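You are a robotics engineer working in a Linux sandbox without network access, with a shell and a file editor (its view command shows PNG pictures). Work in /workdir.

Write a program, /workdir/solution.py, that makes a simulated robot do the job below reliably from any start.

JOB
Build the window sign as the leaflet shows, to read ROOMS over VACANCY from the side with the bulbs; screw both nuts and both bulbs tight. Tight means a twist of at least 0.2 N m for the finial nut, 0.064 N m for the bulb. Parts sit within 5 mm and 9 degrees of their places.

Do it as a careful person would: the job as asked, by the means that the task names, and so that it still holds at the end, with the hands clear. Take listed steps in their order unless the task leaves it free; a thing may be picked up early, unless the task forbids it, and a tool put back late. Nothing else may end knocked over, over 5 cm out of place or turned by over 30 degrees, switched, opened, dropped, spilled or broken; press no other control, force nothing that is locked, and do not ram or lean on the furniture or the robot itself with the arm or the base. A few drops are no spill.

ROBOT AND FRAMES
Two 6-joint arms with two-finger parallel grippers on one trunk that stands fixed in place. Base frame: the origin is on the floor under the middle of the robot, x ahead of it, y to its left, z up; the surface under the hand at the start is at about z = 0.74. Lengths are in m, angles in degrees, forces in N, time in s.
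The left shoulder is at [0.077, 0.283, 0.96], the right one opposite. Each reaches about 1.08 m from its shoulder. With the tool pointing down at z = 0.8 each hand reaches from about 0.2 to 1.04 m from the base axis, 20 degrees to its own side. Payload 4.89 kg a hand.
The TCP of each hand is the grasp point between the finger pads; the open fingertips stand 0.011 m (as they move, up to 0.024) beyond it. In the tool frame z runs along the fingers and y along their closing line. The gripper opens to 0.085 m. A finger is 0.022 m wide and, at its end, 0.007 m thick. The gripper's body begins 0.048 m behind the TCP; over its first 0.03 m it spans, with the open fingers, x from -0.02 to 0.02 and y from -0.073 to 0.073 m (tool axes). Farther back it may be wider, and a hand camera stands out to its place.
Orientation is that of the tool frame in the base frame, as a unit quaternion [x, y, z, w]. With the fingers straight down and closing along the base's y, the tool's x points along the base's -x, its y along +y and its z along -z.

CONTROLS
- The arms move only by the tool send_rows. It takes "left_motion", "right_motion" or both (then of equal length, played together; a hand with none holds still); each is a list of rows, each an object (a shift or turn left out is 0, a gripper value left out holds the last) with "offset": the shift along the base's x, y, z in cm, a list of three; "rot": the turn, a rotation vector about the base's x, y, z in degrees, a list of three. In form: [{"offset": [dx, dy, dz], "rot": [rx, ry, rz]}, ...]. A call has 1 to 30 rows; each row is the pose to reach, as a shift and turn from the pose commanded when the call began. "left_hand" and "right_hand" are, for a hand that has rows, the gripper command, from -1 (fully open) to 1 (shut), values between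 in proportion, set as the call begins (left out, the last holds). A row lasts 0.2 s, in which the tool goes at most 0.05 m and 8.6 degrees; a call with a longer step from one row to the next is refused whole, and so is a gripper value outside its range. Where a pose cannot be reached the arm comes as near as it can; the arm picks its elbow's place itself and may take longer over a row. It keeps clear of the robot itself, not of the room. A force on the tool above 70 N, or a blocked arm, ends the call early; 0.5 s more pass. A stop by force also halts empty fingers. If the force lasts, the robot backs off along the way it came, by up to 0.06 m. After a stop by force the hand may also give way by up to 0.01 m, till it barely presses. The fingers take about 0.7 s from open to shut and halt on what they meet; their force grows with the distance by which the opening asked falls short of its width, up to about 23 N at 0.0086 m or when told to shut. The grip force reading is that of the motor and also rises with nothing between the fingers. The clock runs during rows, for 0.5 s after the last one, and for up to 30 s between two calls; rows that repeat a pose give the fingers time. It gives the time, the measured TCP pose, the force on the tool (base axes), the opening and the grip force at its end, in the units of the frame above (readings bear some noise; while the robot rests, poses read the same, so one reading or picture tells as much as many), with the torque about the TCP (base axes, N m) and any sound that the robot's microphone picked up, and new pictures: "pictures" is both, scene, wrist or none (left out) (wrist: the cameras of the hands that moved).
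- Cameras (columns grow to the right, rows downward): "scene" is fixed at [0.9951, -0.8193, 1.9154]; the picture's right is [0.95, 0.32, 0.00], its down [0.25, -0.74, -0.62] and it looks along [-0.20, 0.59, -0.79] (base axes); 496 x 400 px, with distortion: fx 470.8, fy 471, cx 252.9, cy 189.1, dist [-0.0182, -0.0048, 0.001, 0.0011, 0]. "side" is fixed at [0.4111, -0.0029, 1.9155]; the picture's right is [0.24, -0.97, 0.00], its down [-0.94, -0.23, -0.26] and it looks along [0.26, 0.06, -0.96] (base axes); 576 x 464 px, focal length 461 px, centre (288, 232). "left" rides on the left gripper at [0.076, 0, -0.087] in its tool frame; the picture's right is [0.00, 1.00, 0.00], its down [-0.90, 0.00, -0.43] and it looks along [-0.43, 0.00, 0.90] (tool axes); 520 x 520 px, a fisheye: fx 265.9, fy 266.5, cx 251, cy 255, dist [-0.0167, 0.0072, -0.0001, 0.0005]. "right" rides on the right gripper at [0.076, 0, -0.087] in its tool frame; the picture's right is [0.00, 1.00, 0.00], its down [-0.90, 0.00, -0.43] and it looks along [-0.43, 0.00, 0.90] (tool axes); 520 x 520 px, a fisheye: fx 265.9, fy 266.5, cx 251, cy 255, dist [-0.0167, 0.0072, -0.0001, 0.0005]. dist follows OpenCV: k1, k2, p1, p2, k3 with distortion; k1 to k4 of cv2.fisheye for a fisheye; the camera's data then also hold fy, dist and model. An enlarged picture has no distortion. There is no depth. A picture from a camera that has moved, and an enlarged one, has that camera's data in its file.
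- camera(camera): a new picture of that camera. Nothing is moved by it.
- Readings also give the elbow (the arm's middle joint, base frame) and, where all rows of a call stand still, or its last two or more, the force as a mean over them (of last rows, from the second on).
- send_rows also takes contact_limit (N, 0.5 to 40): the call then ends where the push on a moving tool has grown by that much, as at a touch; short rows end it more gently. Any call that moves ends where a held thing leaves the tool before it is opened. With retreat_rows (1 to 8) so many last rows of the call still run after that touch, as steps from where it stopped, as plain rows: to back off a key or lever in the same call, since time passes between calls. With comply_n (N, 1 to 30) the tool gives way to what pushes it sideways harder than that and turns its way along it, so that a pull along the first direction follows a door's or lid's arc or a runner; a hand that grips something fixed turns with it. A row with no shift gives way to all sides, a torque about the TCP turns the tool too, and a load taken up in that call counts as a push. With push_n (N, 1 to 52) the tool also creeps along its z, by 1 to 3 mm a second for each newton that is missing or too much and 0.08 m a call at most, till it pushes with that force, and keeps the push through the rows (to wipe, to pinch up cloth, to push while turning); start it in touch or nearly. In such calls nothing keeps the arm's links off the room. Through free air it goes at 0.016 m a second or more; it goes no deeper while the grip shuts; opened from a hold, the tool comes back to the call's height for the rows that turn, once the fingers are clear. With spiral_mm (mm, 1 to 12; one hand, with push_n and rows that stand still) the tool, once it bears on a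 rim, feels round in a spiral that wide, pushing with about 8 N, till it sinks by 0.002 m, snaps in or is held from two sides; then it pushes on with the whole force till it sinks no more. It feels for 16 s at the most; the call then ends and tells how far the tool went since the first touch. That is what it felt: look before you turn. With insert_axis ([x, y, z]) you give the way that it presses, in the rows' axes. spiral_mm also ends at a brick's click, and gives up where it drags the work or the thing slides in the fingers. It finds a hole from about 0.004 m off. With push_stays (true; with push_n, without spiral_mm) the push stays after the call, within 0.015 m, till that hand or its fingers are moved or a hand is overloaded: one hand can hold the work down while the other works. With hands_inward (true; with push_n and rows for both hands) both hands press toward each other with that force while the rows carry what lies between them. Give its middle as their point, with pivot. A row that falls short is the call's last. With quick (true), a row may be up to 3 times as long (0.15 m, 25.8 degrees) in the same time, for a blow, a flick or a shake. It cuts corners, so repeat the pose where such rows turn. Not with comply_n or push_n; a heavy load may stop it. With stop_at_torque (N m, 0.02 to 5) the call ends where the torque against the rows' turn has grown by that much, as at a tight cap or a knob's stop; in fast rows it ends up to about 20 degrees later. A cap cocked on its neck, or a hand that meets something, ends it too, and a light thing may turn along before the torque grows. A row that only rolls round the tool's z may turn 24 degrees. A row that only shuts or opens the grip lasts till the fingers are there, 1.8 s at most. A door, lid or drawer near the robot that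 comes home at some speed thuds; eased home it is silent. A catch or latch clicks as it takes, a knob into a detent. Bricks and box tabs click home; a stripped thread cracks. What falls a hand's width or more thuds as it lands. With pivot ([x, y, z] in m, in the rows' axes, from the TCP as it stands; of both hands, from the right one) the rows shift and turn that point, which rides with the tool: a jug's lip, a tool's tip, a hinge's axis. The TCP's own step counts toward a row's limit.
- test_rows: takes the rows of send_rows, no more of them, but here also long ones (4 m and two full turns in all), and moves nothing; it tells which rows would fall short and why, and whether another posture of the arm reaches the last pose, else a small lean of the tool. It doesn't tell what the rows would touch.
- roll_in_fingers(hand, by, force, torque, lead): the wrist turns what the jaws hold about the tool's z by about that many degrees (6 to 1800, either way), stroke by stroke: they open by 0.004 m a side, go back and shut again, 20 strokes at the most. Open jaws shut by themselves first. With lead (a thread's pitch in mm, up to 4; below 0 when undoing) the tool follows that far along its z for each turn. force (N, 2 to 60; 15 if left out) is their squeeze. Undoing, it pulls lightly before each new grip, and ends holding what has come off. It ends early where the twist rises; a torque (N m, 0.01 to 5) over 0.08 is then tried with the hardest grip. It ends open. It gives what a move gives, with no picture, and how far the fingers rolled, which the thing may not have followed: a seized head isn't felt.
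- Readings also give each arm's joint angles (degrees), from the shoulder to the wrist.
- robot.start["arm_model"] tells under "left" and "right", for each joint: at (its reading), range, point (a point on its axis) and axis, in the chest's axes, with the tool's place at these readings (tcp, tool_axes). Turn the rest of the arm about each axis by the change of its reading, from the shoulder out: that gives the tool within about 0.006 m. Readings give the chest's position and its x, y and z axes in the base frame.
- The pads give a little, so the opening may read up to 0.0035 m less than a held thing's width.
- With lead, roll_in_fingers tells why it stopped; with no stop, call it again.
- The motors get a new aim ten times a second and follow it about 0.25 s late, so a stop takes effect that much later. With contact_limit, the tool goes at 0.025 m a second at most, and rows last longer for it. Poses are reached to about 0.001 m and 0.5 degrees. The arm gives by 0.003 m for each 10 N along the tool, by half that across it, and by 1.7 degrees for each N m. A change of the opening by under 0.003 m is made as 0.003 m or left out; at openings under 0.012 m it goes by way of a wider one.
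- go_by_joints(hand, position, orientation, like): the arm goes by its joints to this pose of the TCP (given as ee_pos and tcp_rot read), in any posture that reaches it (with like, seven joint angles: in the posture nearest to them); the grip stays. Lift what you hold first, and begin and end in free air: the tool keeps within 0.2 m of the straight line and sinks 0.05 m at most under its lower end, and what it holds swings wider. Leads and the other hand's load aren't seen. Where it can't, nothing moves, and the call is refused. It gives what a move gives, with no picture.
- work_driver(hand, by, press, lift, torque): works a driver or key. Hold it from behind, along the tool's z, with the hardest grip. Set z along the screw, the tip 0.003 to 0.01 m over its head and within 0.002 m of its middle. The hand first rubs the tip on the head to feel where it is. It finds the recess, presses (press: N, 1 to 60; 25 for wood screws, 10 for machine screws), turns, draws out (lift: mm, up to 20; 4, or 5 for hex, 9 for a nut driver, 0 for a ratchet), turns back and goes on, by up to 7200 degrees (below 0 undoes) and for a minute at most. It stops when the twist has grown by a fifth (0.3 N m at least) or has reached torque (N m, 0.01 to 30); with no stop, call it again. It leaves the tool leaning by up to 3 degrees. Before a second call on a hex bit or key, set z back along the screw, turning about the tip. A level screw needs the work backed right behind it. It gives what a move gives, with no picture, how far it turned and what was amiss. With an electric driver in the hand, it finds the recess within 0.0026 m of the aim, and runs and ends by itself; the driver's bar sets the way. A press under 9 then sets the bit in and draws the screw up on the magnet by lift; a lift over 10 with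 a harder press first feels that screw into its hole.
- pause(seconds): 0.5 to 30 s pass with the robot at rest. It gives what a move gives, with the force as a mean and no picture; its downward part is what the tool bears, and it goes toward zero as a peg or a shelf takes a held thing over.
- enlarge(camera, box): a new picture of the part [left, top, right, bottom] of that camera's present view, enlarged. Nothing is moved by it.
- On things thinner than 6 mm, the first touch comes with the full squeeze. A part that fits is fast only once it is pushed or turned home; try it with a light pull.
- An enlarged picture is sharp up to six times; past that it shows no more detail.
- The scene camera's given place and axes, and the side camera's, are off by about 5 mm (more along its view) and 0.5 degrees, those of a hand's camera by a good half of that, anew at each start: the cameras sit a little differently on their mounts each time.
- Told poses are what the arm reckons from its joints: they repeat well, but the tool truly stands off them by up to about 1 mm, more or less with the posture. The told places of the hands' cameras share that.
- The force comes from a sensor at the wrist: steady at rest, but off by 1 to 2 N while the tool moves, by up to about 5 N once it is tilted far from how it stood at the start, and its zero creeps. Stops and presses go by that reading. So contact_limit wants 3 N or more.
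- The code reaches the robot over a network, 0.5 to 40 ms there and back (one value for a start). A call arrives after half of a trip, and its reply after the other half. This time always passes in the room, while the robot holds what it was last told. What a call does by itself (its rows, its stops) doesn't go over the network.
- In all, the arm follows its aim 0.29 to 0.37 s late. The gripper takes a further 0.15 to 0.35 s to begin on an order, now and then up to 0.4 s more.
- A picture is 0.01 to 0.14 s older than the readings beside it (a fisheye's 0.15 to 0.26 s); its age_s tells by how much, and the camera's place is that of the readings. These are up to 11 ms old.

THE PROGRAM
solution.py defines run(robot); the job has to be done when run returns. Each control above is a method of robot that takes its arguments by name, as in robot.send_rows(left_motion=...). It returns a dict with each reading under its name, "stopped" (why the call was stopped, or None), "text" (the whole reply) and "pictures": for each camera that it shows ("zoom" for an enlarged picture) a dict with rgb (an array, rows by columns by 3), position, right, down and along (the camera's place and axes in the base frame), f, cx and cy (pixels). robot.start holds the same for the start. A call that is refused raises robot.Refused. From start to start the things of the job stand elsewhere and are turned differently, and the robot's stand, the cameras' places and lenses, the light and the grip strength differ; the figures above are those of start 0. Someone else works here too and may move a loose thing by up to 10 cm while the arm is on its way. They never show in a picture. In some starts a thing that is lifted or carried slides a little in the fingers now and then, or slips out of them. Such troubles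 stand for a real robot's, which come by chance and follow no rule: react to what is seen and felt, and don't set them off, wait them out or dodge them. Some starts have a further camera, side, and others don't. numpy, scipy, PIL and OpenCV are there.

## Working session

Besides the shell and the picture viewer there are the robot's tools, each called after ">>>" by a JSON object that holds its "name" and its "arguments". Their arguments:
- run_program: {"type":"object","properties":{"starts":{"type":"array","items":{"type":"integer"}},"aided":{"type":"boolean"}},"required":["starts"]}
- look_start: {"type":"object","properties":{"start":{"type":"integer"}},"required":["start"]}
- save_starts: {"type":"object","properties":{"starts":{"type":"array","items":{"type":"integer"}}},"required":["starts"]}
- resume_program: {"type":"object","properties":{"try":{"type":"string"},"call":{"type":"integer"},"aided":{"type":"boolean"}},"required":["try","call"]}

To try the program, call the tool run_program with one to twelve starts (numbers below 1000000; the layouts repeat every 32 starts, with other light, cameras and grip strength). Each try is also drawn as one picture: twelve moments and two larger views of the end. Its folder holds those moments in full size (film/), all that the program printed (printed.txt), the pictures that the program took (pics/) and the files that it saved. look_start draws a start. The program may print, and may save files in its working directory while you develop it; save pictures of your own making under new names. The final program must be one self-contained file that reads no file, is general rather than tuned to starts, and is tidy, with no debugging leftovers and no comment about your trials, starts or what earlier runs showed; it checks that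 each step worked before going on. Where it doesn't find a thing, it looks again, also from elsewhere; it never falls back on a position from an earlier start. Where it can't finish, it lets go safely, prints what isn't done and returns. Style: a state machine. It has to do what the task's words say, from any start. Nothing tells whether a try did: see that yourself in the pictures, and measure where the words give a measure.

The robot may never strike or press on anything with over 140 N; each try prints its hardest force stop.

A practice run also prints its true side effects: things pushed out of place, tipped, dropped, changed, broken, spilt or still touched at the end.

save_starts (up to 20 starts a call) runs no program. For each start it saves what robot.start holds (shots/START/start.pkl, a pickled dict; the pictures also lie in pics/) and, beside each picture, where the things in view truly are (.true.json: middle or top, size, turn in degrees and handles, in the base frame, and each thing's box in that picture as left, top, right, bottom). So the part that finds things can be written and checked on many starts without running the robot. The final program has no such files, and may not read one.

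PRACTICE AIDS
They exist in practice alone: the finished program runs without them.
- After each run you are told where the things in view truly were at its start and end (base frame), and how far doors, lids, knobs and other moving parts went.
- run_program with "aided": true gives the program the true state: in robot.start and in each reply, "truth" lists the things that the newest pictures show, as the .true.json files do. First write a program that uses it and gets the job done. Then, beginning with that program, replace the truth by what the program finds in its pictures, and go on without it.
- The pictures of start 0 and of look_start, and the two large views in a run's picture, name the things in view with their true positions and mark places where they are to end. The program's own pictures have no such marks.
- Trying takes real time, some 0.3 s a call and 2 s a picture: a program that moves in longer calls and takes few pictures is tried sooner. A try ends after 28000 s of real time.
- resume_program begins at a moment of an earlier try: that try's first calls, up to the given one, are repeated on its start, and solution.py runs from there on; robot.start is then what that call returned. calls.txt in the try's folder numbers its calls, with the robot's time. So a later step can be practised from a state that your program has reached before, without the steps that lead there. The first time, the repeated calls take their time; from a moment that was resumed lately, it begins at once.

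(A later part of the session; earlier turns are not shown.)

```bash
cd /workdir && cat src/a_geometry.py src/b_shapes.py
```

```text
"""Build the ROOMS / VACANCY window sign in the order of its leaflet.

Lengths are in millimetres and angles in degrees; poses are 4 x 4 matrices in the base frame.
Every thing is located by fitting a model of its edges to pictures of the hand cameras.
"""
import collections
import functools
import itertools

import cv2
import numpy as np
from scipy import ndimage
from scipy.spatial import cKDTree
from scipy.spatial.transform import Rotation

TABLE = 740.0
X, Y, Z = np.eye(3)


# ---------------------------------------------------------------- geometry

def turn(vector):
    return Rotation.from_rotvec(np.asarray(vector, float), degrees=True).as_matrix()


def turn_of(matrix):
    return Rotation.from_matrix(matrix[:3, :3]).as_rotvec(degrees=True)


def frame(at=(0, 0, 0), rot=None):
    pose = np.eye(4)
    pose[:3, 3] = at
    if rot is not None:
        pose[:3, :3] = rot
    return pose


def shifted(pose, by):
    return frame(pose[:3, 3] + by, pose[:3, :3])


def inverse(pose):
    return frame(-pose[:3, :3].T @ pose[:3, 3], pose[:3, :3].T)


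def carry(pose, points):
    return np.asarray(points, float) @ pose[:3, :3].T + pose[:3, 3]


def length(vectors):
    return np.linalg.norm(vectors, axis=-1)


def unit(vectors):
    return vectors / np.maximum(length(vectors), 1e-9)[..., None]


def dot(a, b):
    return np.einsum('...i,...i->...', a, b)


def angle(a, b):
    return np.degrees(np.arccos(np.clip(dot(unit(a), unit(b)), -1, 1)))


def heading(vector):
    return np.degrees(np.arctan2(vector[1], vector[0]))


def swing(a, b):
    """The rotation vector of the shortest turn that takes direction a to direction b."""
    return unit(np.cross(a, b)) * angle(a, b)


def grid(*axes):
    return np.stack(np.meshgrid(*axes, indexing='ij'), -1).reshape(-1, len(axes)).astype(float)


class Solids:
    """Boxes and cylinders, one a row: middle (3), half sizes (3), round (1), axes (9)."""

    def __init__(self, rows):
        self.rows = np.asarray(rows, float).reshape(-1, 16)
        self.middle, self.half = self.rows[:, :3], self.rows[:, 3:6]
        self.round, self.axes = self.rows[:, 6] > 0, self.rows[:, 7:].reshape(-1, 3, 3)

    @staticmethod
    def row(low, high, is_round=False):
        low, high = np.minimum(low, high), np.maximum(low, high)
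        return np.r_[(low + high) / 2, (high - low) / 2, is_round, np.eye(3).ravel()]

    @staticmethod
    def join(many):
        return Solids(np.vstack([np.zeros((0, 16))] + [one.rows for one in many]))

    def moved(self, pose):
        axes = (pose[:3, :3] @ self.axes).reshape(-1, 9)
        return Solids(np.c_[carry(pose, self.middle), self.half, self.round, axes])

    def grown(self, by):
        return Solids(np.c_[self.middle, np.maximum(self.half + by, 0.01), self.rows[:, 6:]])

    def corners(self):
        """Points that span the solids: eight a box and sixteen a cylinder."""
        square = grid((-1, 1), (-1, 1), (-1, 1))
        ring = np.array([(np.cos(k * np.pi / 4), np.sin(k * np.pi / 4), z) for k in range(8) for z in (-1, 1)])
        return np.vstack([middle + ((ring if is_round else square) * half) @ axes.T for middle, half, is_round, axes
                          in zip(self.middle, self.half, self.round, self.axes)])

    def local(self, points):
        return (points[None] - self.middle[:, None]) @ self.axes

    def gaps(self, points):
        """Signed distances, solids by points."""
        local = self.local(points)
        over = np.abs(local) - self.half[:, None]
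        over[self.round, :, 0] = length(local[self.round, :, :2]) - self.half[self.round, :1]
        over[self.round, :, 1] = -1e6
        return length(np.maximum(over, 0)) + np.minimum(over.max(-1), 0)

    def near(self, point, within):
        return Solids(self.rows[self.gaps(np.asarray(point, float)[None])[:, 0] < within])

    def distance(self, points):
        return self.gaps(points).min(0) if len(self.rows) else np.full(len(points), 1e6)

    def hide(self, points, eye):
        """Which points have a solid between them and the eye."""
        if not len(self.rows) or not len(points):
            return np.zeros(len(points), bool)
        start = self.local(eye[None])
        way = self.local(points) - start + 1e-9
        one, two = (-self.half[:, None] - start) / way, (self.half[:, None] - start) / way
        enter, leave = np.minimum(one, two), np.maximum(one, two)
        flat_start, flat_way = start[self.round, :, :2], way[self.round, :, :2]
        a, b = dot(flat_way, flat_way), (flat_start * flat_way).sum(-1)
        square = b * b - a * (dot(flat_start, flat_start) - self.half[self.round, :1] ** 2)
        root = np.sign(square) * np.sqrt(np.abs(square))
        enter[self.round, :, 0], leave[self.round, :, 0] = (-b - root) / a, (-b + root) / a
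        enter, leave = enter.max(-1), leave.min(-1)
        return ((enter < leave) & (enter < 1) & (leave > 0)).any(0)


# ---------------------------------------------------------------- models of the things

class Shape:
    """A rigid model: solids, edges, turned surfaces and coloured spots of its skin."""

    def __init__(self, colour):
        self.colour = colour
        self.blocks, self.lines, self.turned, self.spots = [], [], [], []

    def line(self, points, one, two, radius=0.0, weight=1.0):
        """An edge through the points, between faces with these normals, rounded by the radius."""
        along = unit(np.gradient(points, axis=0))
        columns = [points, along, one + 0 * points, two + 0 * points, np.tile([radius, weight], (len(points), 1))]
        self.lines.append(np.hstack(columns))

    def straight(self, start, end, one, two=None, radius=0.0, weight=1.0):
        start, end = np.asarray(start, float), np.asarray(end, float)
        count = max(int(length(end - start)), 4)
        share = (np.arange(count)[:, None] + 1) / (count + 1)
        self.line(start + share * (end - start), one, one if two is None else two, radius, weight)

    def box(self, low, high, radius=0.0, weight=1.0, paint=True):
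        low, high = np.array(low, float), np.array(high, float)
        self.blocks.append(Solids.row(low, high))
        middle, half = (low + high) / 2, (high - low) / 2 - radius
        for axis in range(3):
            along, first, second = np.roll(np.eye(3), -axis, 0)
            for one, two in itertools.product((first, -first), (second, -second)):
                centre = middle + (one + two) * half
                if weight:
                    self.straight(centre - along * half, centre + along * half, one, two, radius, weight)
            steps = [np.linspace(-1, 1, 2 * int(size / 8) + 3)[1::2] for size in 2 * half]
            for side in (-1, 1):
                steps[axis] = [side]
                self.paint(middle + grid(*steps) * (half + radius), along * side, self.colour if paint else None)

    def paint(self, points, normals, colour):
        self.spots.append((points, normals + 0 * points, colour))

    def opening(self, x, y, z, weight=1.0):
        """The rim of a rectangular hollow in a top face."""
        corners = [(x[0], y[0], z), (x[1], y[0], z), (x[1], y[1], z), (x[0], y[1], z)]
        for start, end in zip(corners, corners[1:] + corners[:1]):
            self.straight(start, end, Z, weight=weight)

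    @staticmethod
    def spokes(radius, spacing=1.0):
        turns = np.linspace(0, 2 * np.pi, max(int(2 * np.pi * radius / spacing), 6), endpoint=False)
        return np.c_[np.cos(turns), np.sin(turns), 0 * turns]

    def hole(self, centre, radius, normal=Z, weight=2.0):
        self.line(np.array(centre, float) + radius * self.spokes(radius, 0.5), normal, normal, weight=weight)

    def lathe(self, profile, at=(0, 0), rims=(), colour=None, weight=1.0):
        """A turned body from its (radius, height) profile, bottom up; rims lists its sharp corners."""
        profile, foot = np.array(profile, float), np.r_[at, 0.0]
        steps = np.diff(profile, axis=0)
        normals = np.vstack([(0, -1), unit(np.c_[steps[:, 1], -steps[:, 0]]), (0, 1)])
        for (radius, height), step, normal in zip(profile, steps, normals[1:]):
            if step[1] > 0:
                count = max(int(length(step) / 0.7), 2)
                along = (radius, height) + (np.arange(count)[:, None] + 0.5) / count * step
                self.turned.append(np.c_[along, np.tile(np.r_[normal, unit(step), at, weight], (count, 1))])
                slices = int(abs(step[0]) / 2) + 1
                for k in range(slices):
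                    (r0, z0), (r1, z1) = (radius, height) + np.array([[k], [k + 1]]) / slices * step
                    inner = min(r0, r1)
                    self.blocks.append(Solids.row(foot + (-inner, -inner, z0), foot + (inner, inner, z1), True))
            count = int(length(step) / 5) + 1
            for r, z in (radius, height) + (np.arange(count)[:, None] + 0.5) / count * step:
                out = self.spokes(r, 5)
                self.paint(foot + r * out + z * Z, normal[0] * out + normal[1] * Z, colour or self.colour)
        for index in rims:
            (radius, height), below, above = profile[index], normals[index], normals[index + 1]
            out = self.spokes(radius, 0.7)
            self.line(foot + radius * out + height * Z, below[0] * out + below[1] * Z,
                      above[0] * out + above[1] * Z, weight=weight)

    def finish(self):
        self.solids = Solids(self.blocks)
        self.edges = np.vstack(self.lines)
        self.sides = np.vstack([np.zeros((0, 9))] + self.turned)
        self.skin = np.vstack([points for points, _, _ in self.spots])
        self.skin_normals = np.vstack([normals for _, normals, _ in self.spots])
        self.skin_colours = np.concatenate([[str(colour)] * len(points) for points, _, colour in self.spots])
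        self.hull = np.vstack([self.edges[::4, :3], self.skin])
        low, high = self.hull.min(0), self.hull.max(0)
        self.middle, self.radius = (low + high) / 2, length(high - low) / 2
        return self

    def outline(self, eye):
        """The edges as seen from the eye: points, directions, weights and outward normals on the silhouette."""
        points, along, one, two = (self.edges[:, k:k + 3] for k in (0, 3, 6, 9))
        radius, weight = self.edges[:, 12], self.edges[:, 13]
        sight, inner = unit(eye - points), self.solids.grown(-0.4)
        shows_one, shows_two = dot(one, sight) > 0.03, dot(two, sight) > 0.03
        limb = shows_one != shows_two
        across = unit(np.cross(along, sight))
        across *= np.sign(dot(across, one + two))[:, None]
        points = points + radius[:, None] * np.where(limb[:, None], across, unit(one + two))
        weight = weight * np.where(limb | (dot(one, two) > 0.999), 1.0, 0.3 * (dot(one, two) < 0.9))
        seen = shows_one | shows_two
        seen[seen] = ~inner.hide((points + 0.4 * radius[:, None] * (one + two))[seen], eye)
        parts = [(points[seen], along[seen], weight[seen], (across * limb[:, None])[seen])]
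        r, z, nr, nz, tr, tz, cx, cy, weight = self.sides.T
        cosine = (r - nz * (eye[2] - z) / nr) / np.maximum(np.hypot(eye[0] - cx, eye[1] - cy), 1e-6)
        for side in (-1, 1):
            bearing = np.arctan2(eye[1] - cy, eye[0] - cx) + side * np.arccos(np.clip(cosine, -1, 1))
            c, s = np.cos(bearing), np.sin(bearing)
            points = np.c_[cx + r * c, cy + r * s, z]
            seen = (np.abs(cosine) < 0.97) & ~inner.hide(points, eye)
            parts.append((points[seen], np.c_[tr * c, tr * s, tz][seen], weight[seen], np.c_[nr * c, nr * s, nz][seen]))
        return [np.concatenate(column) for column in zip(*parts)]


FOOT_TOP, POCKET_TOP, SOCKET_TOP, POST_TOP = 28.0, 37.3, 42.0, 126.0
END, POST_Y, SOCKET_Y, POCKET_PITCH = 182.0, 20.0, -32.0, 45.0
TILE_HEIGHT, PILLAR_HEIGHT, RAIL_HEIGHT = 64.0, 66.0, 20.0


def foot_shape():
    shape = Shape('dark')
    shape.box((-204.8, -54.8, 0.8), (204.8, 54.8, FOOT_TOP), radius=4.0, weight=0.4)
    shape.box((-160.9, POST_Y - 11.9, FOOT_TOP - 5), (160.9, POST_Y + 11.9, POCKET_TOP), weight=0.3)
    for x in POCKET_PITCH * np.arange(-3, 4):
        shape.opening((x - 20.6, x + 20.6), (POST_Y - 6.6, POST_Y + 6.6), POCKET_TOP, 0.5)
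    for x in (-END, END):
        shape.lathe([(10.9, FOOT_TOP), (10.9, SOCKET_TOP - 0.6), (10.3, SOCKET_TOP)], (x, SOCKET_Y), (1,), 'brass')
        shape.hole((x, SOCKET_Y, SOCKET_TOP), 6.45)
        shape.lathe([(3.9, FOOT_TOP), (3.9, POST_TOP - 1.5), (2.95, POST_TOP)], (x, POST_Y), (1, 2), 'brass')
    return shape.finish()


def tile_shape():
    shape = Shape('cream')
    shape.box((-20, -6, 0), (20, 6, TILE_HEIGHT), radius=1.5)
    return shape.finish()


def bulb_shape():
    shape = Shape('orange')
    shape.lathe([(5.8, 0), (5.8, 14.8)], rims=(0,), colour='steel', weight=0.4)
    shape.lathe([(6.4, 14.8), (12.5, 21.4), (12.5, 39.4), (10.4, 45.4), (4, 49.4)], rims=(1, 3, 4))
    return shape.finish()


def nut_shape():
    shape = Shape('brass')
    shape.lathe([(13.45, 0), (13.45, 13.8), (12.65, 14.7), (10.05, 14.7), (8.7, 20), (1.9, 28.6)], rims=(0, 1, 3, 5))
    return shape.finish()


def pillar_shape():
    shape = Shape('brown')
    shape.lathe([(9.85, 0), (10.45, 0.6), (10.45, PILLAR_HEIGHT - 0.6), (9.85, PILLAR_HEIGHT)], rims=(1, 2))
    for z in (5.9, PILLAR_HEIGHT - 7.3):
        shape.lathe([(11.45, z), (11.45, z + 1.4)], rims=(0, 1), colour='brass')
    shape.hole((0, 0, PILLAR_HEIGHT), 4.6)
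    shape.hole((0, 0, 0), 4.6, -Z)
    return shape.finish()


def rail_shape():
    shape = Shape('brown')
    shape.box((-199.9, -16, 0), (199.9, 16, RAIL_HEIGHT))
    shape.opening((-90.7, 90.7), (-4.6, 4.6), RAIL_HEIGHT)
    for x in (-END, END):
        shape.hole((x, 0, RAIL_HEIGHT), 4.8)
        shape.hole((x, 0, 0), 4.8, -Z)
    return shape.finish()


def board_shape():
    shape = Shape('green')
    arc = np.linspace(0, np.pi, 17)
    corners = [(-89.4, 0), (89.4, 0)] + list(zip(89.4 * np.cos(arc), 54.6 + 21.45 * np.sin(arc)))
    corners = [np.array([x, 0, z]) for x, z in corners]
    for before, start, end in zip(np.roll(corners, 1, 0), corners, np.roll(corners, -1, 0)):
        outward = unit(np.cross(Y, end - start))
        shape.straight(start - 3.4 * Y, start + 3.4 * Y, outward, unit(np.cross(Y, start - before)), 0.55, 4.0)
        for face in (-Y, Y):
            shape.straight(start + 3.4 * face, end + 3.4 * face, face, outward, 0.55)
    for x, height in ((90, 54.6), (70, 68), (35, 74.4)):
        shape.box((-x, -4, 0), (x, 4, height), weight=0)
    return shape.finish()


def block_shape(half_long, half_wide, pockets=(), holes=()):
    """A wooden holder."""
    shape = Shape('wood')
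    shape.box((-half_long, -half_wide, 0), (half_long, half_wide, 16))
    for x, along, across in pockets:
        shape.opening((x - along, x + along), (-across, across), 16, 0.5)
    for x in holes:
        shape.hole((x, 0, 16), 7, weight=0.5)
    return shape.finish()


def leaflet_shape():
    """A leaning sheet on its easel, told by its darkest drawings."""
    shape = Shape('ink')
    sheet = frame((0, 0, 5), turn(-30 * X))
    corners = list(carry(sheet, [(-210, 0, 0), (210, 0, 0), (210, 0, 297), (-210, 0, 297)]))
    facing = -sheet[:3, 1]
    for start, end in zip(corners, corners[1:] + corners[:1]):
        shape.straight(start, end, facing)
    for x, z, colour in (((80, 190), (32, 52), 'ink'), ((-40, 40), (24, 32), 'ink'), ((-170, -95), (198, 204), 'ink'),
                         ((80, 190), (2, 18), 'paper'), ((80, 190), (64, 74), 'paper'), ((-160, -110), (225, 255), 'paper'),
                         ((20, 200), (272, 290), 'paper')):
        shape.paint(carry(sheet, grid(np.arange(*x, 6.0), [0], np.arange(*z, 6.0))), facing, colour)
    shape.paint(carry(sheet, grid(np.arange(-210, 211, 15.0), [0], np.linspace(0, 297, 21))), facing, None)
    shape.paint(grid([-210, 210], np.arange(0, 200, 15.0), np.arange(0, 60, 15.0)), facing, None)
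    shape.blocks = list(Solids(Solids.row((-210, 0.5, 0), (210, 120, 297))).moved(sheet).rows)
    return shape.finish()


SHAPES = {'foot': foot_shape(), 'tile': tile_shape(), 'bulb': bulb_shape(), 'nut': nut_shape(),
          'pillar': pillar_shape(), 'rail': rail_shape(), 'board': board_shape(), 'leaflet': leaflet_shape(),
          'rack': block_shape(104.5, 25, [(x, 23, 7.5) for x in (-76, -25.3, 25.3, 76)]),
          'stand': block_shape(99.7, 25, [(0, 91.9, 5.5)]), 'holder': block_shape(54.8, 20, holes=(-30, 30))}


def tip_reach(width):
    """How far the fingertips stand beyond the TCP at this opening."""
    return np.sqrt(57.1 ** 2 - (width / 2 - 5.4) ** 2) - 32.4


@functools.cache
def hand_solids(width):
    """Fingers, links, body, camera and wrist in the tool frame; the first two are the pads."""
    tip, gap = tip_reach(width), width / 2
    sided = [((-11, gap, tip - 37.5), (11, gap + 7, tip)),
             ((-8, gap + 7, tip - 40), (8, gap + 14.5, tip - 6.5)),
             ((-16, gap + 0.5, tip - 56), (16, gap + 30, tip - 37.5)),
             ((-19.5, min(gap, 10), -96), (19.5, 66 + width / 12, tip - 56 - (85 - width) / 6)),
             ((-19.5, gap + 0.5, -70), (19.5, gap + 42 - width / 7, tip - 50))]
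    rows = [Solids.row(np.multiply(low, (1, side, 1)), np.multiply(high, (1, side, 1)))
            for low, high in sided for side in (-1, 1)]
    rows += [Solids.row((-19, -41, -105), (19, 41, -48)), Solids.row((-55, -14, -121), (-30, 14, -82)),
             Solids.row((-41, -41, -312), (41, 41, -100), True), Solids.row((35, -15, -124), (98, 15, -81))]
    return Solids(rows)
```

```bash
cd /workdir && cat src/c_fit.py
```

```text
# ---------------------------------------------------------------- pictures and edge fitting

CAMERA_LEAN = 25.5
CAMERA = frame((76.5, 0, -87), turn(-CAMERA_LEAN * Y) @ turn(90 * Z))

# Ranges of log(red / green), log(blue / green) and log(brightness), each counted from the grey of the table.
COLOURS = {'cream': [((-0.015, -0.26, -0.6), (0.085, -0.05, 2)), ((-0.06, -0.06, 0.24), (0.04, -0.012, 2)),
                     ((0.4, -0.3, -1.5), (2, 0.3, 0.3))],
           'red': [((0.3, -0.3, -2), (2, 0.3, 0.3))],
           'dark': [((-0.22, -0.25, -4), (-0.025, 0.1, -0.5))],
           'green': [((-0.9, -0.5, -2), (-0.11, -0.08, 0.3))],
           'brown': [((0.15, -0.45, -2), (0.5, 0.1, -0.1))],
           'wood': [((0.13, -0.52, -1.2), (0.27, -0.27, 0.4))],
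           'brass': [((0.1, -2.5, -2.5), (0.42, -0.52, -0.35))],
           'orange': [((0.15, -2.5, -0.6), (0.42, -0.55, 0.5))],
           'steel': [((-0.08, -0.06, -2), (0.04, 0.2, -0.5))],
           'ink': [((-1, -1, -4), (1, 1, -0.6))],
           'paper': [((-0.04, -0.06, -0.45), (0.04, 0.06, 2))]}


class Lens:
    """What is known of a hand camera: its place on the tool and the tint that it gives to the table."""

    def __init__(self):
        self.mount, self.cast = CAMERA, np.zeros(2)

    def learn_cast(self, views):
        tints = np.vstack([view.tints[::4, ::4].reshape(-1, 3) for view in views])
        tints = tints[tints[:, 2] > np.median(tints[:, 2]), :2]
        self.cast = np.median(tints, 0)
        for within in (0.1, 0.05, 0.03):
            self.cast = np.median(tints[length(tints - self.cast) < within], 0)


class View:
    """An enlarged picture of a hand camera, which is a pinhole picture."""

    def __init__(self, picture, lens, width):
        self.rgb, self.lens, self.masks = np.asarray(picture['rgb']), lens, {}
        self.focal, self.centre = picture['f'], np.array([picture['cx'], picture['cy']]) - 0.5
        axes = Rotation.from_matrix(np.c_[picture['right'], picture['down'], picture['along']]).as_matrix()
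        self.tool = frame(np.array(picture['position']) * 1000, axes) @ inverse(CAMERA)
        self.hand = Solids(hand_solids(round(width)).rows[:-1]).moved(self.tool).grown(1.0)
        red, green, blue = self.rgb.astype(np.float32).transpose(2, 0, 1)
        tones = np.dstack([(red + green + blue) / 3, 1.5 * (red - green), 1.5 * (blue - green)])
        self.tones = cv2.GaussianBlur(tones, (0, 0), 0.7)
        self.size = np.array(self.rgb.shape[1::-1])
        self.grain = 0.7 * np.median(length(self.tones[::4, 2:] - self.tones[::4, :-2])) + 0.2

    @property
    def pose(self):
        return self.tool @ self.lens.mount

    @property
    def eye(self):
        return self.pose[:3, 3]

    def tints(self):
        red, green, blue = np.log(cv2.GaussianBlur(self.rgb.astype(np.float32), (0, 0), 1.0) + 4).transpose(2, 0, 1)
        return np.dstack([red - green, blue - green, (red + green + blue) / 3])

    def grey(self):
        """The tints of the table in this picture; the usual exposure stands in where it shows little table."""
        tints = self.tints[::4, ::4].reshape(-1, 3)
        table = tints[(length(tints[:, :2] - self.lens.cast) < 0.025) & (tints[:, 2] > 4.6), 2]
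        return np.r_[self.lens.cast, np.median(np.r_[table, np.full(300, 5.15)])]

    def edge_field(self):
        """The direction of the edge at each pixel as a doubled angle, fading where there is none."""
        dx, dy = (cv2.Sobel(self.tones, -1, *order, scale=0.25 / self.grain) for order in ((1, 0), (0, 1)))
        xx, yy, xy = dot(dx, dx), dot(dy, dy), dot(dx, dy)
        field = np.dstack([xx - yy, 2 * xy]) / (xx + yy + 40)[..., None]
        return cv2.GaussianBlur(field.astype(np.float32), (0, 0), 0.8)

    def shows(self, colour, pixels):
        if colour not in self.masks:
            ranges = [cv2.inRange(self.tints, low + self.grey, high + self.grey) for low, high in COLOURS[colour]]
            self.masks[colour] = np.max(ranges, 0)
        return self.sample(self.masks[colour], pixels) / 255

    def depth(self, points):
        return (points - self.eye) @ self.pose[:3, 2]

    def project(self, points):
        local = carry(inverse(self.pose), points)
        return local[..., :2] / np.maximum(local[..., 2:], 1.0) * self.focal + self.centre

    def inside(self, pixels, margin=3):
        return ((pixels >= margin) & (pixels < self.size - 1 - margin)).all(-1)

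    def sees(self, points, others=None, margin=3):
        seen = self.inside(self.project(points), margin)
        cover = self.hand if others is None else Solids.join([self.hand, others])
        seen[seen] = ~cover.hide(points[seen], self.eye)
        return seen

    def scale(self, point):
        """Pixels to a millimetre at this point."""
        return self.focal / max(self.depth(point), 20.0)

    @staticmethod
    def sample(image, pixels):
        flat = np.clip(pixels, -1, 4000).astype(np.float32).reshape(-1, 2)
        padded = np.pad(flat, ((0, 256 - len(flat) % 256), (0, 0))).reshape(-1, 256, 2)
        values = cv2.remap(image, padded, None, cv2.INTER_LINEAR, borderMode=cv2.BORDER_REPLICATE)
        return values.reshape((-1,) + image.shape[2:])[:len(flat)].reshape(pixels.shape[:-1] + image.shape[2:])

    def find_edges(self, pixels, normals, reach):
        """The offset along each normal of the best step in tone, and that step's size over the grain."""
        steps = np.arange(-int(reach) - 2, int(reach) + 3, 1.0)
        sideways = np.array([-1.5, 0, 1.5])[:, None, None, None] * (normals[:, ::-1] * (1, -1))[:, None]
        profile = self.sample(self.tones, pixels[:, None] + steps[:, None] * normals[:, None] + sideways).mean(0)
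        slope = length(profile[:, 2:] - profile[:, :-2]) / self.grain
        before, here, after = slope[:, :-2], slope[:, 1:-1], slope[:, 2:]
        merit = np.sqrt(here) * np.exp(-0.7 * (steps[2:-2] / reach) ** 2) * (here >= before) * (here >= after)
        pick = np.arange(len(pixels)), merit.argmax(1)
        bend = np.minimum(before[pick] - 2 * here[pick] + after[pick], -1e-6)
        offset = steps[2:-2][pick[1]] + np.clip(0.5 * (before[pick] - after[pick]) / bend, -0.5, 0.5)
        return offset, here[pick] * (merit[pick] > 0)


class Trace:
    """Where the edges of a model lie in one picture, against where its pose puts them."""

    def __init__(self, shape, pose, view, others, reach, most=500):
        points, along, weight, outward = shape.outline(carry(inverse(pose), view.eye))
        scale = view.scale(carry(pose, shape.middle))
        points, along = carry(pose, points), along @ pose[:3, :3].T
        keep = np.flatnonzero(view.inside(view.project(points)))
        keep = keep[::max(int(2.5 / scale), len(keep) // most + 1)]
        keep = keep[view.sees(points[keep], others)]
        self.view, self.points, self.weight = view, points[keep], weight[keep]
        self.limb = length(outward[keep]) > 0
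        self.pixels = view.project(self.points)
        self.normals = unit(view.project(self.points + 0.1 * along[keep]) - self.pixels)[:, ::-1] * (1, -1)
        self.normals[dot(view.project(self.points + outward[keep] @ pose[:3, :3].T) - self.pixels, self.normals) < 0] *= -1
        self.reach = max(reach * scale, 2.5)
        self.offset, contrast = view.find_edges(self.pixels, self.normals, self.reach)
        self.found = np.clip((contrast - 2.0) / 2.0, 0, 1)
        self.pull = np.stack([dot(view.project(self.points + 0.1 * axis) - self.pixels, self.normals) / 0.1
                              for axis in (X, Y, Z)], -1)
        self.slack = max(1.2, 0.3 * scale)

    def motion(self, about):
        """Pixels along each normal for a shift (mm) and a turn (degrees) of the model about a point."""
        return np.c_[self.pull, np.radians(np.cross(self.points - about, self.pull))]

    def trust(self, misfit):
        return self.weight * self.found / (1 + (misfit / (0.25 * self.reach)) ** 2) ** 2 / (4 * self.slack ** 2)

    def agreement(self):
        """The weight of the edges that lie where they should, and of all."""
        weight = self.weight * np.where(self.limb, 1.0, 0.5)
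        return np.array([(weight * self.found * (np.abs(self.offset) < self.slack)).sum(), weight.sum()])


def solve_step(rows, traces, stiffness, drift):
    """One robust least-squares step against the traces, with springs toward the first guess."""
    step = np.zeros(len(drift))
    for strictness in (0.1, 0.4, 1, 1, 1):
        matrix, target = stiffness.copy(), -stiffness @ drift
        for motion, trace in zip(rows, traces):
            trust = trace.trust((trace.offset - motion @ step) * strictness)
            matrix += motion.T @ (trust[:, None] * motion)
            target += motion.T @ (trust * trace.offset)
        step = np.linalg.solve(matrix, target)
    return step


def nudged(pose, step, about):
    return frame(about + step[:3]) @ frame(rot=turn(step[3:])) @ frame(-about) @ pose


RESTING = (30, 30, 0.2, 0.02, 0.02, 30)
FREE = (10, 10, 10, 10, 10, 10)


def fit(shape, guess, views, others=None, give=RESTING, reaches=(3, 2, 1.2, 0.7, 0.5), axes=np.eye(3)):
    """The pose whose edges match the views best, and the share of edges that match.

    give is how far the pose is expected to be off the guess, as shifts along and turns about the axes.
    """
    basis = np.kron(np.eye(2), axes)
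    stiffness = basis @ np.diag(np.array(give, float) ** -2) @ basis.T
    pose = guess
    for reach in reaches:
        middle = carry(pose, shape.middle)
        traces = [Trace(shape, pose, view, others, reach) for view in views]
        drift = np.r_[middle - carry(guess, shape.middle), turn_of(pose @ inverse(guess))]
        pose = nudged(pose, solve_step([trace.motion(middle) for trace in traces], traces, stiffness, drift), middle)
    return pose, match(shape, pose, views, others)


def match(shape, pose, views, others=None):
    good, total = sum((Trace(shape, pose, view, others, 0.5).agreement() for view in views), np.zeros(2))
    return good / (total + 3)


def scan(shape, guess, views, others, shifts, turns):
    """The pose, of those that are shifted and turned about the thing's middle so, whose outline lies best."""
    middle, best = carry(guess, shape.middle), (-np.inf, guess)
    for vector in turns:
        pose, score, total = nudged(guess, np.r_[0, 0, 0, vector], middle), np.zeros(len(shifts)), 3.0
        for view in views:
            trace = Trace(shape, pose, view, others, 0.5, 120)
            pixels, normals = view.project(trace.points + shifts[:, None]), trace.normals
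            doubled = np.c_[normals[:, 0] ** 2 - normals[:, 1] ** 2, 2 * normals.prod(1)]
            within, beyond = (view.shows(shape.colour, pixels + side * normals) for side in (-3, 3))
            score += (dot(view.sample(view.edge_field, pixels), doubled) + 0.5 * (within - beyond) * trace.limb) @ trace.weight
            total += trace.weight.sum()
        best = max(best, (score.max() / total, shifted(pose, shifts[score.argmax()])), key=lambda one: one[0])
    return best[1]


def level_shifts(reach, pitch=1.5):
    span = pitch * np.arange(-int(reach / pitch), int(reach / pitch) + 1)
    return grid(span, span, [0])


def fit_mount(foot, lens, views, others):
    """Set the camera's true place on its hand from views of the foot from all round; gives the foot's pose."""
    shape, stiffness = SHAPES['foot'], np.diag(np.array([30, 30, 0.05, 0.01, 0.01, 10, 3, 3, 3, 0.4, 0.4, 0.4]) ** -2.0)
    for reach in (12, 2.5, 2, 1.5, 1, 0.7, 0.5, 0.5):
        traces = []
        for view in views:
            seen = scan(shape, foot, [view], others, level_shifts(reach), np.outer((-0.6, 0, 0.6), Z)) if reach > 3 else foot
            trace = Trace(shape, seen, view, others, min(reach, 2.5))
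            trace.offset += dot(trace.pixels - view.project(carry(foot @ inverse(seen), trace.points)), trace.normals)
            traces.append(trace)
        rows = [np.c_[trace.motion(foot[:3, 3]), -trace.motion(view.eye) @ np.kron(np.eye(2), view.tool[:3, :3])]
                for trace, view in zip(traces, views)]
        drift = np.r_[np.zeros(6), lens.mount[:3, 3] - CAMERA[:3, 3], turn_of(lens.mount @ inverse(CAMERA))]
        step = solve_step(rows, traces, stiffness, drift)
        foot, lens.mount = nudged(foot, step[:6], foot[:3, 3]), nudged(lens.mount, step[6:], lens.mount[:3, 3])
    return foot
```

```bash
cd /workdir && cat src/d_search.py src/e_motion.py
```

```text
# ---------------------------------------------------------------- finding things

HOLDERS = ('rack', 'stand', 'holder')


class Thing:
    """Something on the table or, once it has a seat, on the foot."""

    def __init__(self, kind, pose):
        self.kind, self.shape, self.pose = kind, SHAPES[kind], pose
        self.letter, self.seat, self.setbacks = None, None, 0

    @property
    def solids(self):
        return self.shape.solids.moved(self.pose)

    @property
    def hull(self):
        return carry(self.pose, self.shape.hull)

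    @property
    def middle(self):
        return carry(self.pose, self.shape.middle)


def solids_of(things):
    return Solids.join([thing.solids for thing in things])


def resting(kind, rotation=(0, 0, 0), height=0.0):
    """The pose of a thing that is turned so and has its middle over the origin and its lowest point at a height."""
    shape, pose = SHAPES[kind], frame(rot=turn(rotation))
    middle = carry(pose, shape.middle)
    return shifted(pose, (-middle[0], -middle[1], TABLE + height - carry(pose, shape.hull)[:, 2].min()))


# How each kind is looked for: as it is laid out, and then also as it may have fallen.
LAID_OUT = {kind: [resting(kind)] for kind in SHAPES}
LAID_OUT.update(tile=[resting('tile'), resting('tile', height=6)], board=[resting('board', height=8)],
                bulb=[resting('bulb', 92 * X)])
FALLEN = {kind: [resting(kind, rotation, height) for rotation in rotations for height in (0, 16, FOOT_TOP)]
          for kind, rotations in (('tile', (0 * X, 90 * X, 90 * Y)), ('pillar', (0 * X, 90 * X)), ('bulb', (0 * X, 92 * X)),
                                  ('nut', (0 * X, 90 * X, 128 * X)), ('rail', (0 * X, 90 * X, 180 * X)),
                                  ('board', (0 * X, 90 * X)))}


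class Votes:
    """For level layers over a patch of the table, the share of the views that show a colour at each spot."""

    def __init__(self, views, low, high, pitch):
        self.views, self.pitch, self.layers = views, pitch, {}
        xs, ys = (np.arange(a, b, pitch) for a, b in zip(low, high))
        self.spots = grid(xs, ys, [0]).reshape(len(xs), len(ys), 3)

    def layer(self, colour, height):
        if (colour, height) not in self.layers:
            shown, seen = np.zeros((2,) + self.spots.shape[:2], np.float32)
            for view in self.views:
                pixels = view.project(self.spots + height * Z)
                inside = view.inside(pixels)
                seen += inside
                shown[inside] += view.shows(colour, pixels[inside])
            self.layers[colour, height] = shown / (seen + 0.5)
        return self.layers[colour, height]

    def mean(self, colour, points):
        """The mean vote at the points, for each shift of them over the patch."""
        cells, spacing = np.round(points[:, :2] / self.pitch).astype(int), 2.5 * self.pitch
        heights, size, total = np.round(points[:, 2] / spacing) * spacing, np.abs(cells).max(), 0
        for height in np.unique(heights):
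            kernel = np.zeros((2 * size + 1, 2 * size + 1), np.float32)
            np.add.at(kernel, tuple(cells[heights == height].T + size), 1 / len(points))
            total = total + cv2.filter2D(self.layer(colour, height), -1, kernel, borderType=cv2.BORDER_CONSTANT)
        return total

    def score(self, shape, pose):
        """High where the thing's colours are seen on it and its main colour is not seen beside it."""
        skin, normals = carry(pose, shape.skin), shape.skin_normals @ pose[:3, :3].T
        colours = [colour for colour in np.unique(shape.skin_colours) if colour in COLOURS]
        weights = [0.4 if colour in ('brass', 'steel') and colour != shape.colour else 1.0 for colour in colours]
        on = [self.mean(colour, skin[(shape.skin_colours == colour) & (normals[:, 2] > -0.5)]) for colour in colours]
        beside = (skin + 9 * normals)[(shape.skin_colours == shape.colour) & (np.abs(normals[:, 2]) < 0.45)]
        return np.average(on, 0, weights) - (0.7 * self.mean(shape.colour, beside) if len(beside) else 0)

    def proposals(self, shape, rest, yaws):
        """Likely poses of a thing that rests so, with their scores."""
        turned = [frame(rot=turn(yaw * Z)) @ rest for yaw in yaws]
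        best, which = np.full(self.spots.shape[:2], -1.0), np.zeros(self.spots.shape[:2], int)
        for index, pose in enumerate(turned):
            score = self.score(shape, pose)
            best, which = np.maximum(score, best), np.where(score > best, index, which)
        peaks = np.argwhere((best == ndimage.maximum_filter(best, 7)) & (best > 0.08))
        return [(best[i, j], shifted(turned[which[i, j]], self.spots[i, j])) for i, j in peaks]


def colour_share(shape, pose, views, others):
    """How much of the skin that the views should show has the thing's main colour."""
    main = shape.skin_colours == shape.colour
    skin, normals = carry(pose, shape.skin[main]), shape.skin_normals[main] @ pose[:3, :3].T
    shown = []
    for view in views:
        facing = skin[dot(normals, unit(view.eye - skin)) > 0.3]
        facing = facing[::len(facing) // 150 + 1]
        shown.append(view.shows(shape.colour, view.project(facing[view.sees(facing, others)])))
    return np.concatenate(shown).sum() / (sum(map(len, shown)) + 3)


def overlaps(thing, others):
    """Whether the thing would cut into other things; a part may stand in a wooden holder."""
    for other in others:
        near = length(thing.middle - other.middle) < thing.shape.radius + other.shape.radius
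        if near and (thing.kind in HOLDERS) == (other.kind in HOLDERS):
            pairs = ((thing, other), (other, thing))
            if any(one.solids.distance(np.vstack([two.hull, two.solids.middle])).min() < -2.5 for one, two in pairs):
                return True
    return False


def yaw_steps(shape, rest, spacing):
    """Yaws that move the thing's rim by about the spacing; a single one for a round thing that stands."""
    if len(shape.sides) and not shape.sides[:, 6].any() and abs(rest[2, 2]) > 0.99:
        return np.zeros(1)
    radius = length(carry(rest, shape.hull)[:, :2]).max()
    return np.linspace(0, 360, int(2 * np.pi * radius / spacing) + 1, endpoint=False)


def confirm(kind, guess, views, known):
    """The thing fitted from a rough guess, and how well the views bear it out (0 to 1)."""
    thing = Thing(kind, guess)
    shape, others = thing.shape, solids_of(known).near(thing.middle, thing.shape.radius + 250)
    probes = thing.hull[::len(thing.hull) // 40 + 1]
    merit = [view.sees(probes, others).mean() * view.scale(thing.middle) ** 0.5 for view in views]
    views = [views[index] for index in np.argsort(merit)[::-1][:5] if merit[index] > 0.15]
    if not views:
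        return thing, 0.0
    yaws = yaw_steps(shape, shifted(guess, -thing.middle), 2.5)
    yaws = (yaws + 180) % 360 - 180
    turns = yaws[np.argsort(np.abs(yaws))[:9 if kind != 'bulb' else None], None] * Z
    thing.pose = scan(shape, guess, views, others, level_shifts(12 if shape.radius > 60 else 7.5), turns)
    thing.pose, agreement = fit(shape, thing.pose, views, others, reaches=(2.5, 1.5, 1, 0.7))
    return thing, agreement * min(colour_share(shape, thing.pose, views, others) / 0.5, 1.0)


def table_top(views):
    """The near and the far corner of the part of the table on which things can stand."""
    votes = Votes(views, (300, -900), (1400, 900), 6.0)
    patches, _ = ndimage.label(votes.layer('paper', TABLE) > 0.6)
    spots = votes.spots[patches == np.bincount(patches[patches > 0], minlength=1).argmax(), :2]
    return np.percentile(spots, 0.3, 0) + (-20, 40), np.percentile(spots, 99.7, 0) - (50, 40)


def find(kind, count, views, known, rests, low, high):
    """The things of a kind that the views bear out best between two corners, up to a count, beside the known ones."""
    shape = SHAPES[kind]
    votes = Votes(views, low - shape.radius, high + shape.radius, 6.0 if shape.radius > 60 else 3.0)
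    proposals = [(score, Thing(kind, pose)) for rest in rests
                 for score, pose in votes.proposals(shape, rest, yaw_steps(shape, rest, 2.5 * votes.pitch))]
    guesses = (thing.pose for _, thing in sorted(proposals, key=lambda proposal: -proposal[0])
               if ((low < thing.middle[:2]) & (thing.middle[:2] < high)).all() and not overlaps(thing, known))
    trials = [confirm(kind, guess, views, known) for guess in itertools.islice(guesses, 2 * count + 3 + len(rests))]
    found = []
    for thing, quality in sorted(trials, key=lambda trial: -trial[1]):
        if quality > (0.35 if kind == 'foot' else 0.5) and len(found) < count and not overlaps(thing, known + found):
            dbg('  found', kind, thing.middle, turn_of(thing.pose), quality)
            found.append(thing)
    if len(found) < count: dbg('  short of', kind, [(t.middle.round(), round(q, 2)) for t, q in trials])
    return found


def is_gone(thing, views, others):
    """Whether the views show the thing's place, and not the thing in it."""
    probes = thing.hull[::len(thing.hull) // 40 + 1]
    views = [view for view in views if view.sees(probes, others).mean() > 0.6]
    return bool(views) and fit(thing.shape, thing.pose, views, others, (3, 3, 0.5, 1, 1, 3), (3, 2, 1))[1] < 0.35


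# ---------------------------------------------------------------- reading

def arc(start, end):
    turns = np.radians(np.linspace(start, end, 24))
    return np.c_[12 * np.cos(turns), 15.4 * np.sin(turns)]


def lettering(*strokes):
    """A tile's face with these strokes on it, at four pixels to the millimetre."""
    face = np.zeros((4 * 64, 4 * 64), np.float32)
    cv2.polylines(face, [np.int32(4 * (np.array(stroke) + 32)) for stroke in strokes], False, 1, 23)
    return face


LETTERS = {'V': lettering([(-11.5, 15), (0, -15.5), (11.5, 15)]),
           'A': lettering([(-11.5, -15.5), (0, 15), (11.5, -15.5)], [(-8, -6.5), (8, -6.5)]),
           'C': lettering(arc(38, 322)),
           'N': lettering([(-11, -15.5), (-11, 15), (11, -15.5), (11, 15)]),
           'Y': lettering([(-11.5, 15), (0, -1), (11.5, 15)], [(0, -1), (0, -15.5)]),
           'O': lettering(arc(0, 360))}


def spun(pose, shape, vector):
    """The pose after a turn of the thing about its own middle and axes."""
    return pose @ frame(shape.middle) @ frame(rot=turn(vector)) @ frame(-shape.middle)


def face_evidence(pose, spots, colour, views, others):
    """For spots on the two faces of a flat thing: each sighting's spot, line of sight, worth and colour."""
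    sightings = [np.zeros((0, 8))]
    for view, side in itertools.product(views, (-1, 1)):
        face, eye = spots * (1, side, 1), carry(inverse(pose), view.eye)
        facing = side * unit(eye - face.mean(0))[1]
        if facing > 0.12:
            face = face[view.sees(carry(pose, face), others)]
            worth = min(facing * view.scale(pose[:3, 3]), 1.0) * facing / len(spots)
            shown = view.shows(colour, view.project(carry(pose, face)))
            sightings.append(np.c_[face, face - eye, np.full(len(face), worth), shown])
    sightings = np.vstack(sightings)
    return sightings[:, :3], sightings[:, 3:6], sightings[:, 6], sightings[:, 7]


def read_tile(tile, views, others):
    """Turn the tile's pose so that its letter is in front and upright; gives the letter, or None if in doubt."""
    spots = grid(np.arange(-18, 19), [7.7], np.arange(11, 54))
    spots, sights, worth, red = face_evidence(tile.pose, spots, 'red', views, others)
    raised = spots + np.array([0, 0.8, 1.6])[:, None, None] * sights / np.abs(sights[:, 1:2])
    readings = []
    for doubt, vector in enumerate((0 * Z, 180 * Z, 180 * Y, 180 * X)):
        local = (raised - tile.shape.middle) @ turn(vector)
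        for letter, face in LETTERS.items():
            drawn = View.sample(face, 4 * (local[..., ::2] + 32)).max(0) * (local[0, :, 1] < 0)
            error = worth @ np.abs(drawn - red)
            readings.append((error + 0.02 * doubt * (worth @ drawn + 1e-3), letter, vector, drawn))
    error, letter, vector, drawn = min(readings, key=lambda reading: reading[0])
    lead = min((other - error) / (worth @ np.abs(drawn - rival) + 0.005)
               for other, name, _, rival in readings if name != letter)
    dbg('  read', letter, vector, lead, error / (worth @ drawn + 1e-6))
    if lead < 0.35 or error > 0.8 * worth @ drawn:
        letter, vector = None, min(readings[:2 * len(LETTERS)], key=lambda reading: reading[0])[2]
    tile.pose = spun(tile.pose, tile.shape, vector)
    return letter


def read_board(board, views, others):
    """Turn the board's pose so that its lettering is in front; tells whether a face was seen well enough."""
    spots = grid(np.arange(-75, 76, 2), [4.5], np.arange(22, 49, 2))
    spots, _, worth, pale = face_evidence(board.pose, spots, 'cream', views, others)
    votes = worth * np.sign(spots[:, 1]) * (0.15 - pale)
    if votes.sum() < 0:
        board.pose = spun(board.pose, board.shape, 180 * Z)
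    dbg('  board side', votes.sum(), worth.sum())
    return abs(votes.sum()) > 0.02


# ---------------------------------------------------------------- the arms

DOWN = np.diag([-1.0, 1.0, -1.0])
UPPER_ARM, FOREARM, WRIST_OFFSET, WRIST_LINK, TOOL_LENGTH = 425.0, 392.0, 134.0, 100.0, 242.0
OPEN = 85.0


def tool_rotation(yaw, lean=(0, 0, 0)):
    return turn(lean) @ turn(yaw * Z) @ DOWN


def yaw_and_lean(pose):
    lean = swing(-Z, pose[:3, 2])
    return heading((turn(-lean) @ pose[:3, :3] @ DOWN)[:, 0]), lean


class Arm:
    """One arm with its gripper and camera; readings is shared by both and holds the newest reply."""

    def __init__(self, robot, name, readings):
        self.robot, self.name, self.readings = robot, name, readings
        self.side = 1 if name == 'left' else -1
        self.shoulder = 1000 * np.add(readings['chest position'], robot.start['arm_model'][name]['point'][0])
        self.fisheye, self.lens = robot.start['pictures'][name], Lens()
        self.aim = self.pose
        self.load, self.grasp = None, None

    def reading(self, key):
        return np.array(self.readings[f'{self.name}_{key}'], float)

    @property
    def pose(self):
        return frame(1000 * self.reading('ee_pos'), Rotation.from_quat(self.reading('tcp_rot')).as_matrix())

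    @property
    def width(self):
        return 1000 * float(self.reading('gripper_width'))

    @property
    def body(self):
        """The hand with what it holds, in the tool frame."""
        load = [self.load.shape.solids.moved(self.grasp)] if self.load else []
        return Solids.join([hand_solids(round(self.width))] + load)

    def solve(self, pose):
        """The elbow's bend, the wrist's roll and the arm's joints as points; None if out of reach."""
        wrist = pose[:3, 3] - TOOL_LENGTH * pose[:3, 2] - self.shoulder
        span = np.hypot(wrist[0], wrist[1])
        if span < 260:
            return None
        bearing = np.arctan2(wrist[1], wrist[0]) + np.arcsin(self.side * WRIST_OFFSET / span)
        out, across = np.array([np.cos(bearing), np.sin(bearing), 0]), np.array([-np.sin(bearing), np.cos(bearing), 0])
        local = np.array([out, across, Z]) @ pose[:3, :3] @ DOWN
        pitch, roll = np.arctan2(local[0, 2], local[2, 2]), np.degrees(np.arctan2(local[1, 0], local[1, 1]))
        inner = wrist - WRIST_LINK * (np.cos(pitch) * out - np.sin(pitch) * Z)
        forearm_end = inner + self.side * WRIST_OFFSET * across
        cosine = (forearm_end @ forearm_end - UPPER_ARM ** 2 - FOREARM ** 2) / (2 * UPPER_ARM * FOREARM)
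        if not -0.85 < cosine < 0.98 or abs(local[1, 2]) > 0.94 or abs(pitch) > 1.5 or abs(roll) > 170:
            return None
        bend = np.arccos(cosine)
        rise = np.arctan2(forearm_end @ out, forearm_end[2]) - np.arctan2(FOREARM * np.sin(bend), UPPER_ARM + FOREARM * cosine)
        elbow = UPPER_ARM * (np.sin(rise) * out + np.cos(rise) * Z)
        return np.degrees(bend), roll, self.shoulder + np.array([wrist, inner, forearm_end, elbow])

    def straight(self, start, goal, step=40.0, sweep=8.0):
        """Poses along a straight line, with the wrist turning the way that its joint allows."""
        (yaw, lean), (goal_yaw, goal_lean) = yaw_and_lean(start), yaw_and_lean(goal)
        change = (goal_yaw - yaw + 180) % 360 - 180
        ends = self.solve(start), self.solve(goal)
        if None not in ends:
            bearings = [heading(joints[2] - self.shoulder) + roll for _, roll, joints in ends]
            change += 360 * round((bearings[1] - bearings[0] - change) / 360)
        way = goal[:3, 3] - start[:3, 3]
        count = int(max(length(way) / step, (abs(change) + length(goal_lean - lean)) / sweep)) + 1
        return [frame(start[:3, 3] + way * share, tool_rotation(yaw + change * share, lean + (goal_lean - lean) * share))
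                for share in np.arange(1, count + 1) / count]

    def call(self, control, **arguments):
        reply = getattr(self.robot, control)(**arguments)
        self.readings.update(reply)
        return reply

    def follow(self, poses, width=None, **options):
        """Send the poses as rows; gives the reason if the arm was stopped on the way."""
        if width is not None:
            options[f'{self.name}_hand'] = float(np.clip(1 - 2 * width / OPEN, -1, 1))
        for first in range(0, len(poses), 20):
            part = poses[first:first + 20]
            options[f'{self.name}_motion'] = [{'offset': ((pose[:3, 3] - self.aim[:3, 3]) / 10).tolist(),
                                               'rot': turn_of(pose @ inverse(self.aim)).tolist()} for pose in part]
            stopped = self.call('send_rows', **options)['stopped']
            self.aim = part[-1]
            if stopped or 'push_n' in options or length(self.aim[:3, 3] - self.pose[:3, 3]) > 3:
                self.aim = self.pose
            if stopped:
                return stopped
        return None

    def move(self, goal, step=40.0, rest=0, **options):
        return self.follow(self.straight(self.aim, goal, step) + [goal] * rest, **options)

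    def grip(self, width, rows=5):
        return self.follow([self.aim] * rows, width)

    def look(self, points, margin=6.0):
        """An enlarged picture that holds the points with a margin round them."""
        camera = self.pose @ self.lens.mount
        local = carry(inverse(camera), np.reshape(points, (-1, 3)))
        off_axis = np.radians(np.minimum(angle(local, Z), 42))
        pixels = unit(local[:, :2]) * off_axis[:, None] * self.fisheye['f'] + (self.fisheye['cx'], self.fisheye['cy'])
        low, high = pixels.min(0), pixels.max(0)
        half = np.clip((high - low).max() / 2 + margin * self.fisheye['f'] / length(local).mean(), 43, 170)
        size = np.array(self.fisheye['rgb'].shape[1::-1])
        centre = np.clip((low + high) / 2, half + 40, size - half - 40)
        box = [int(edge) for edge in np.r_[centre - half, centre + half]]
        return View(self.robot.enlarge(camera=self.name, box=box)['pictures']['zoom'], self.lens, self.width)

    def watching(self, point, distance, yaw, slant, lead=12.0):
        """The tool pose whose camera sees the point from a distance, slanted off the vertical toward a heading."""
        rotation = turn(yaw * Z) @ turn((CAMERA_LEAN - lead - slant) * Y) @ DOWN
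        sight = turn(yaw * Z) @ turn(-slant * Y) @ -Z
        return frame(point - distance * sight - rotation @ CAMERA[:3, 3], rotation)
```

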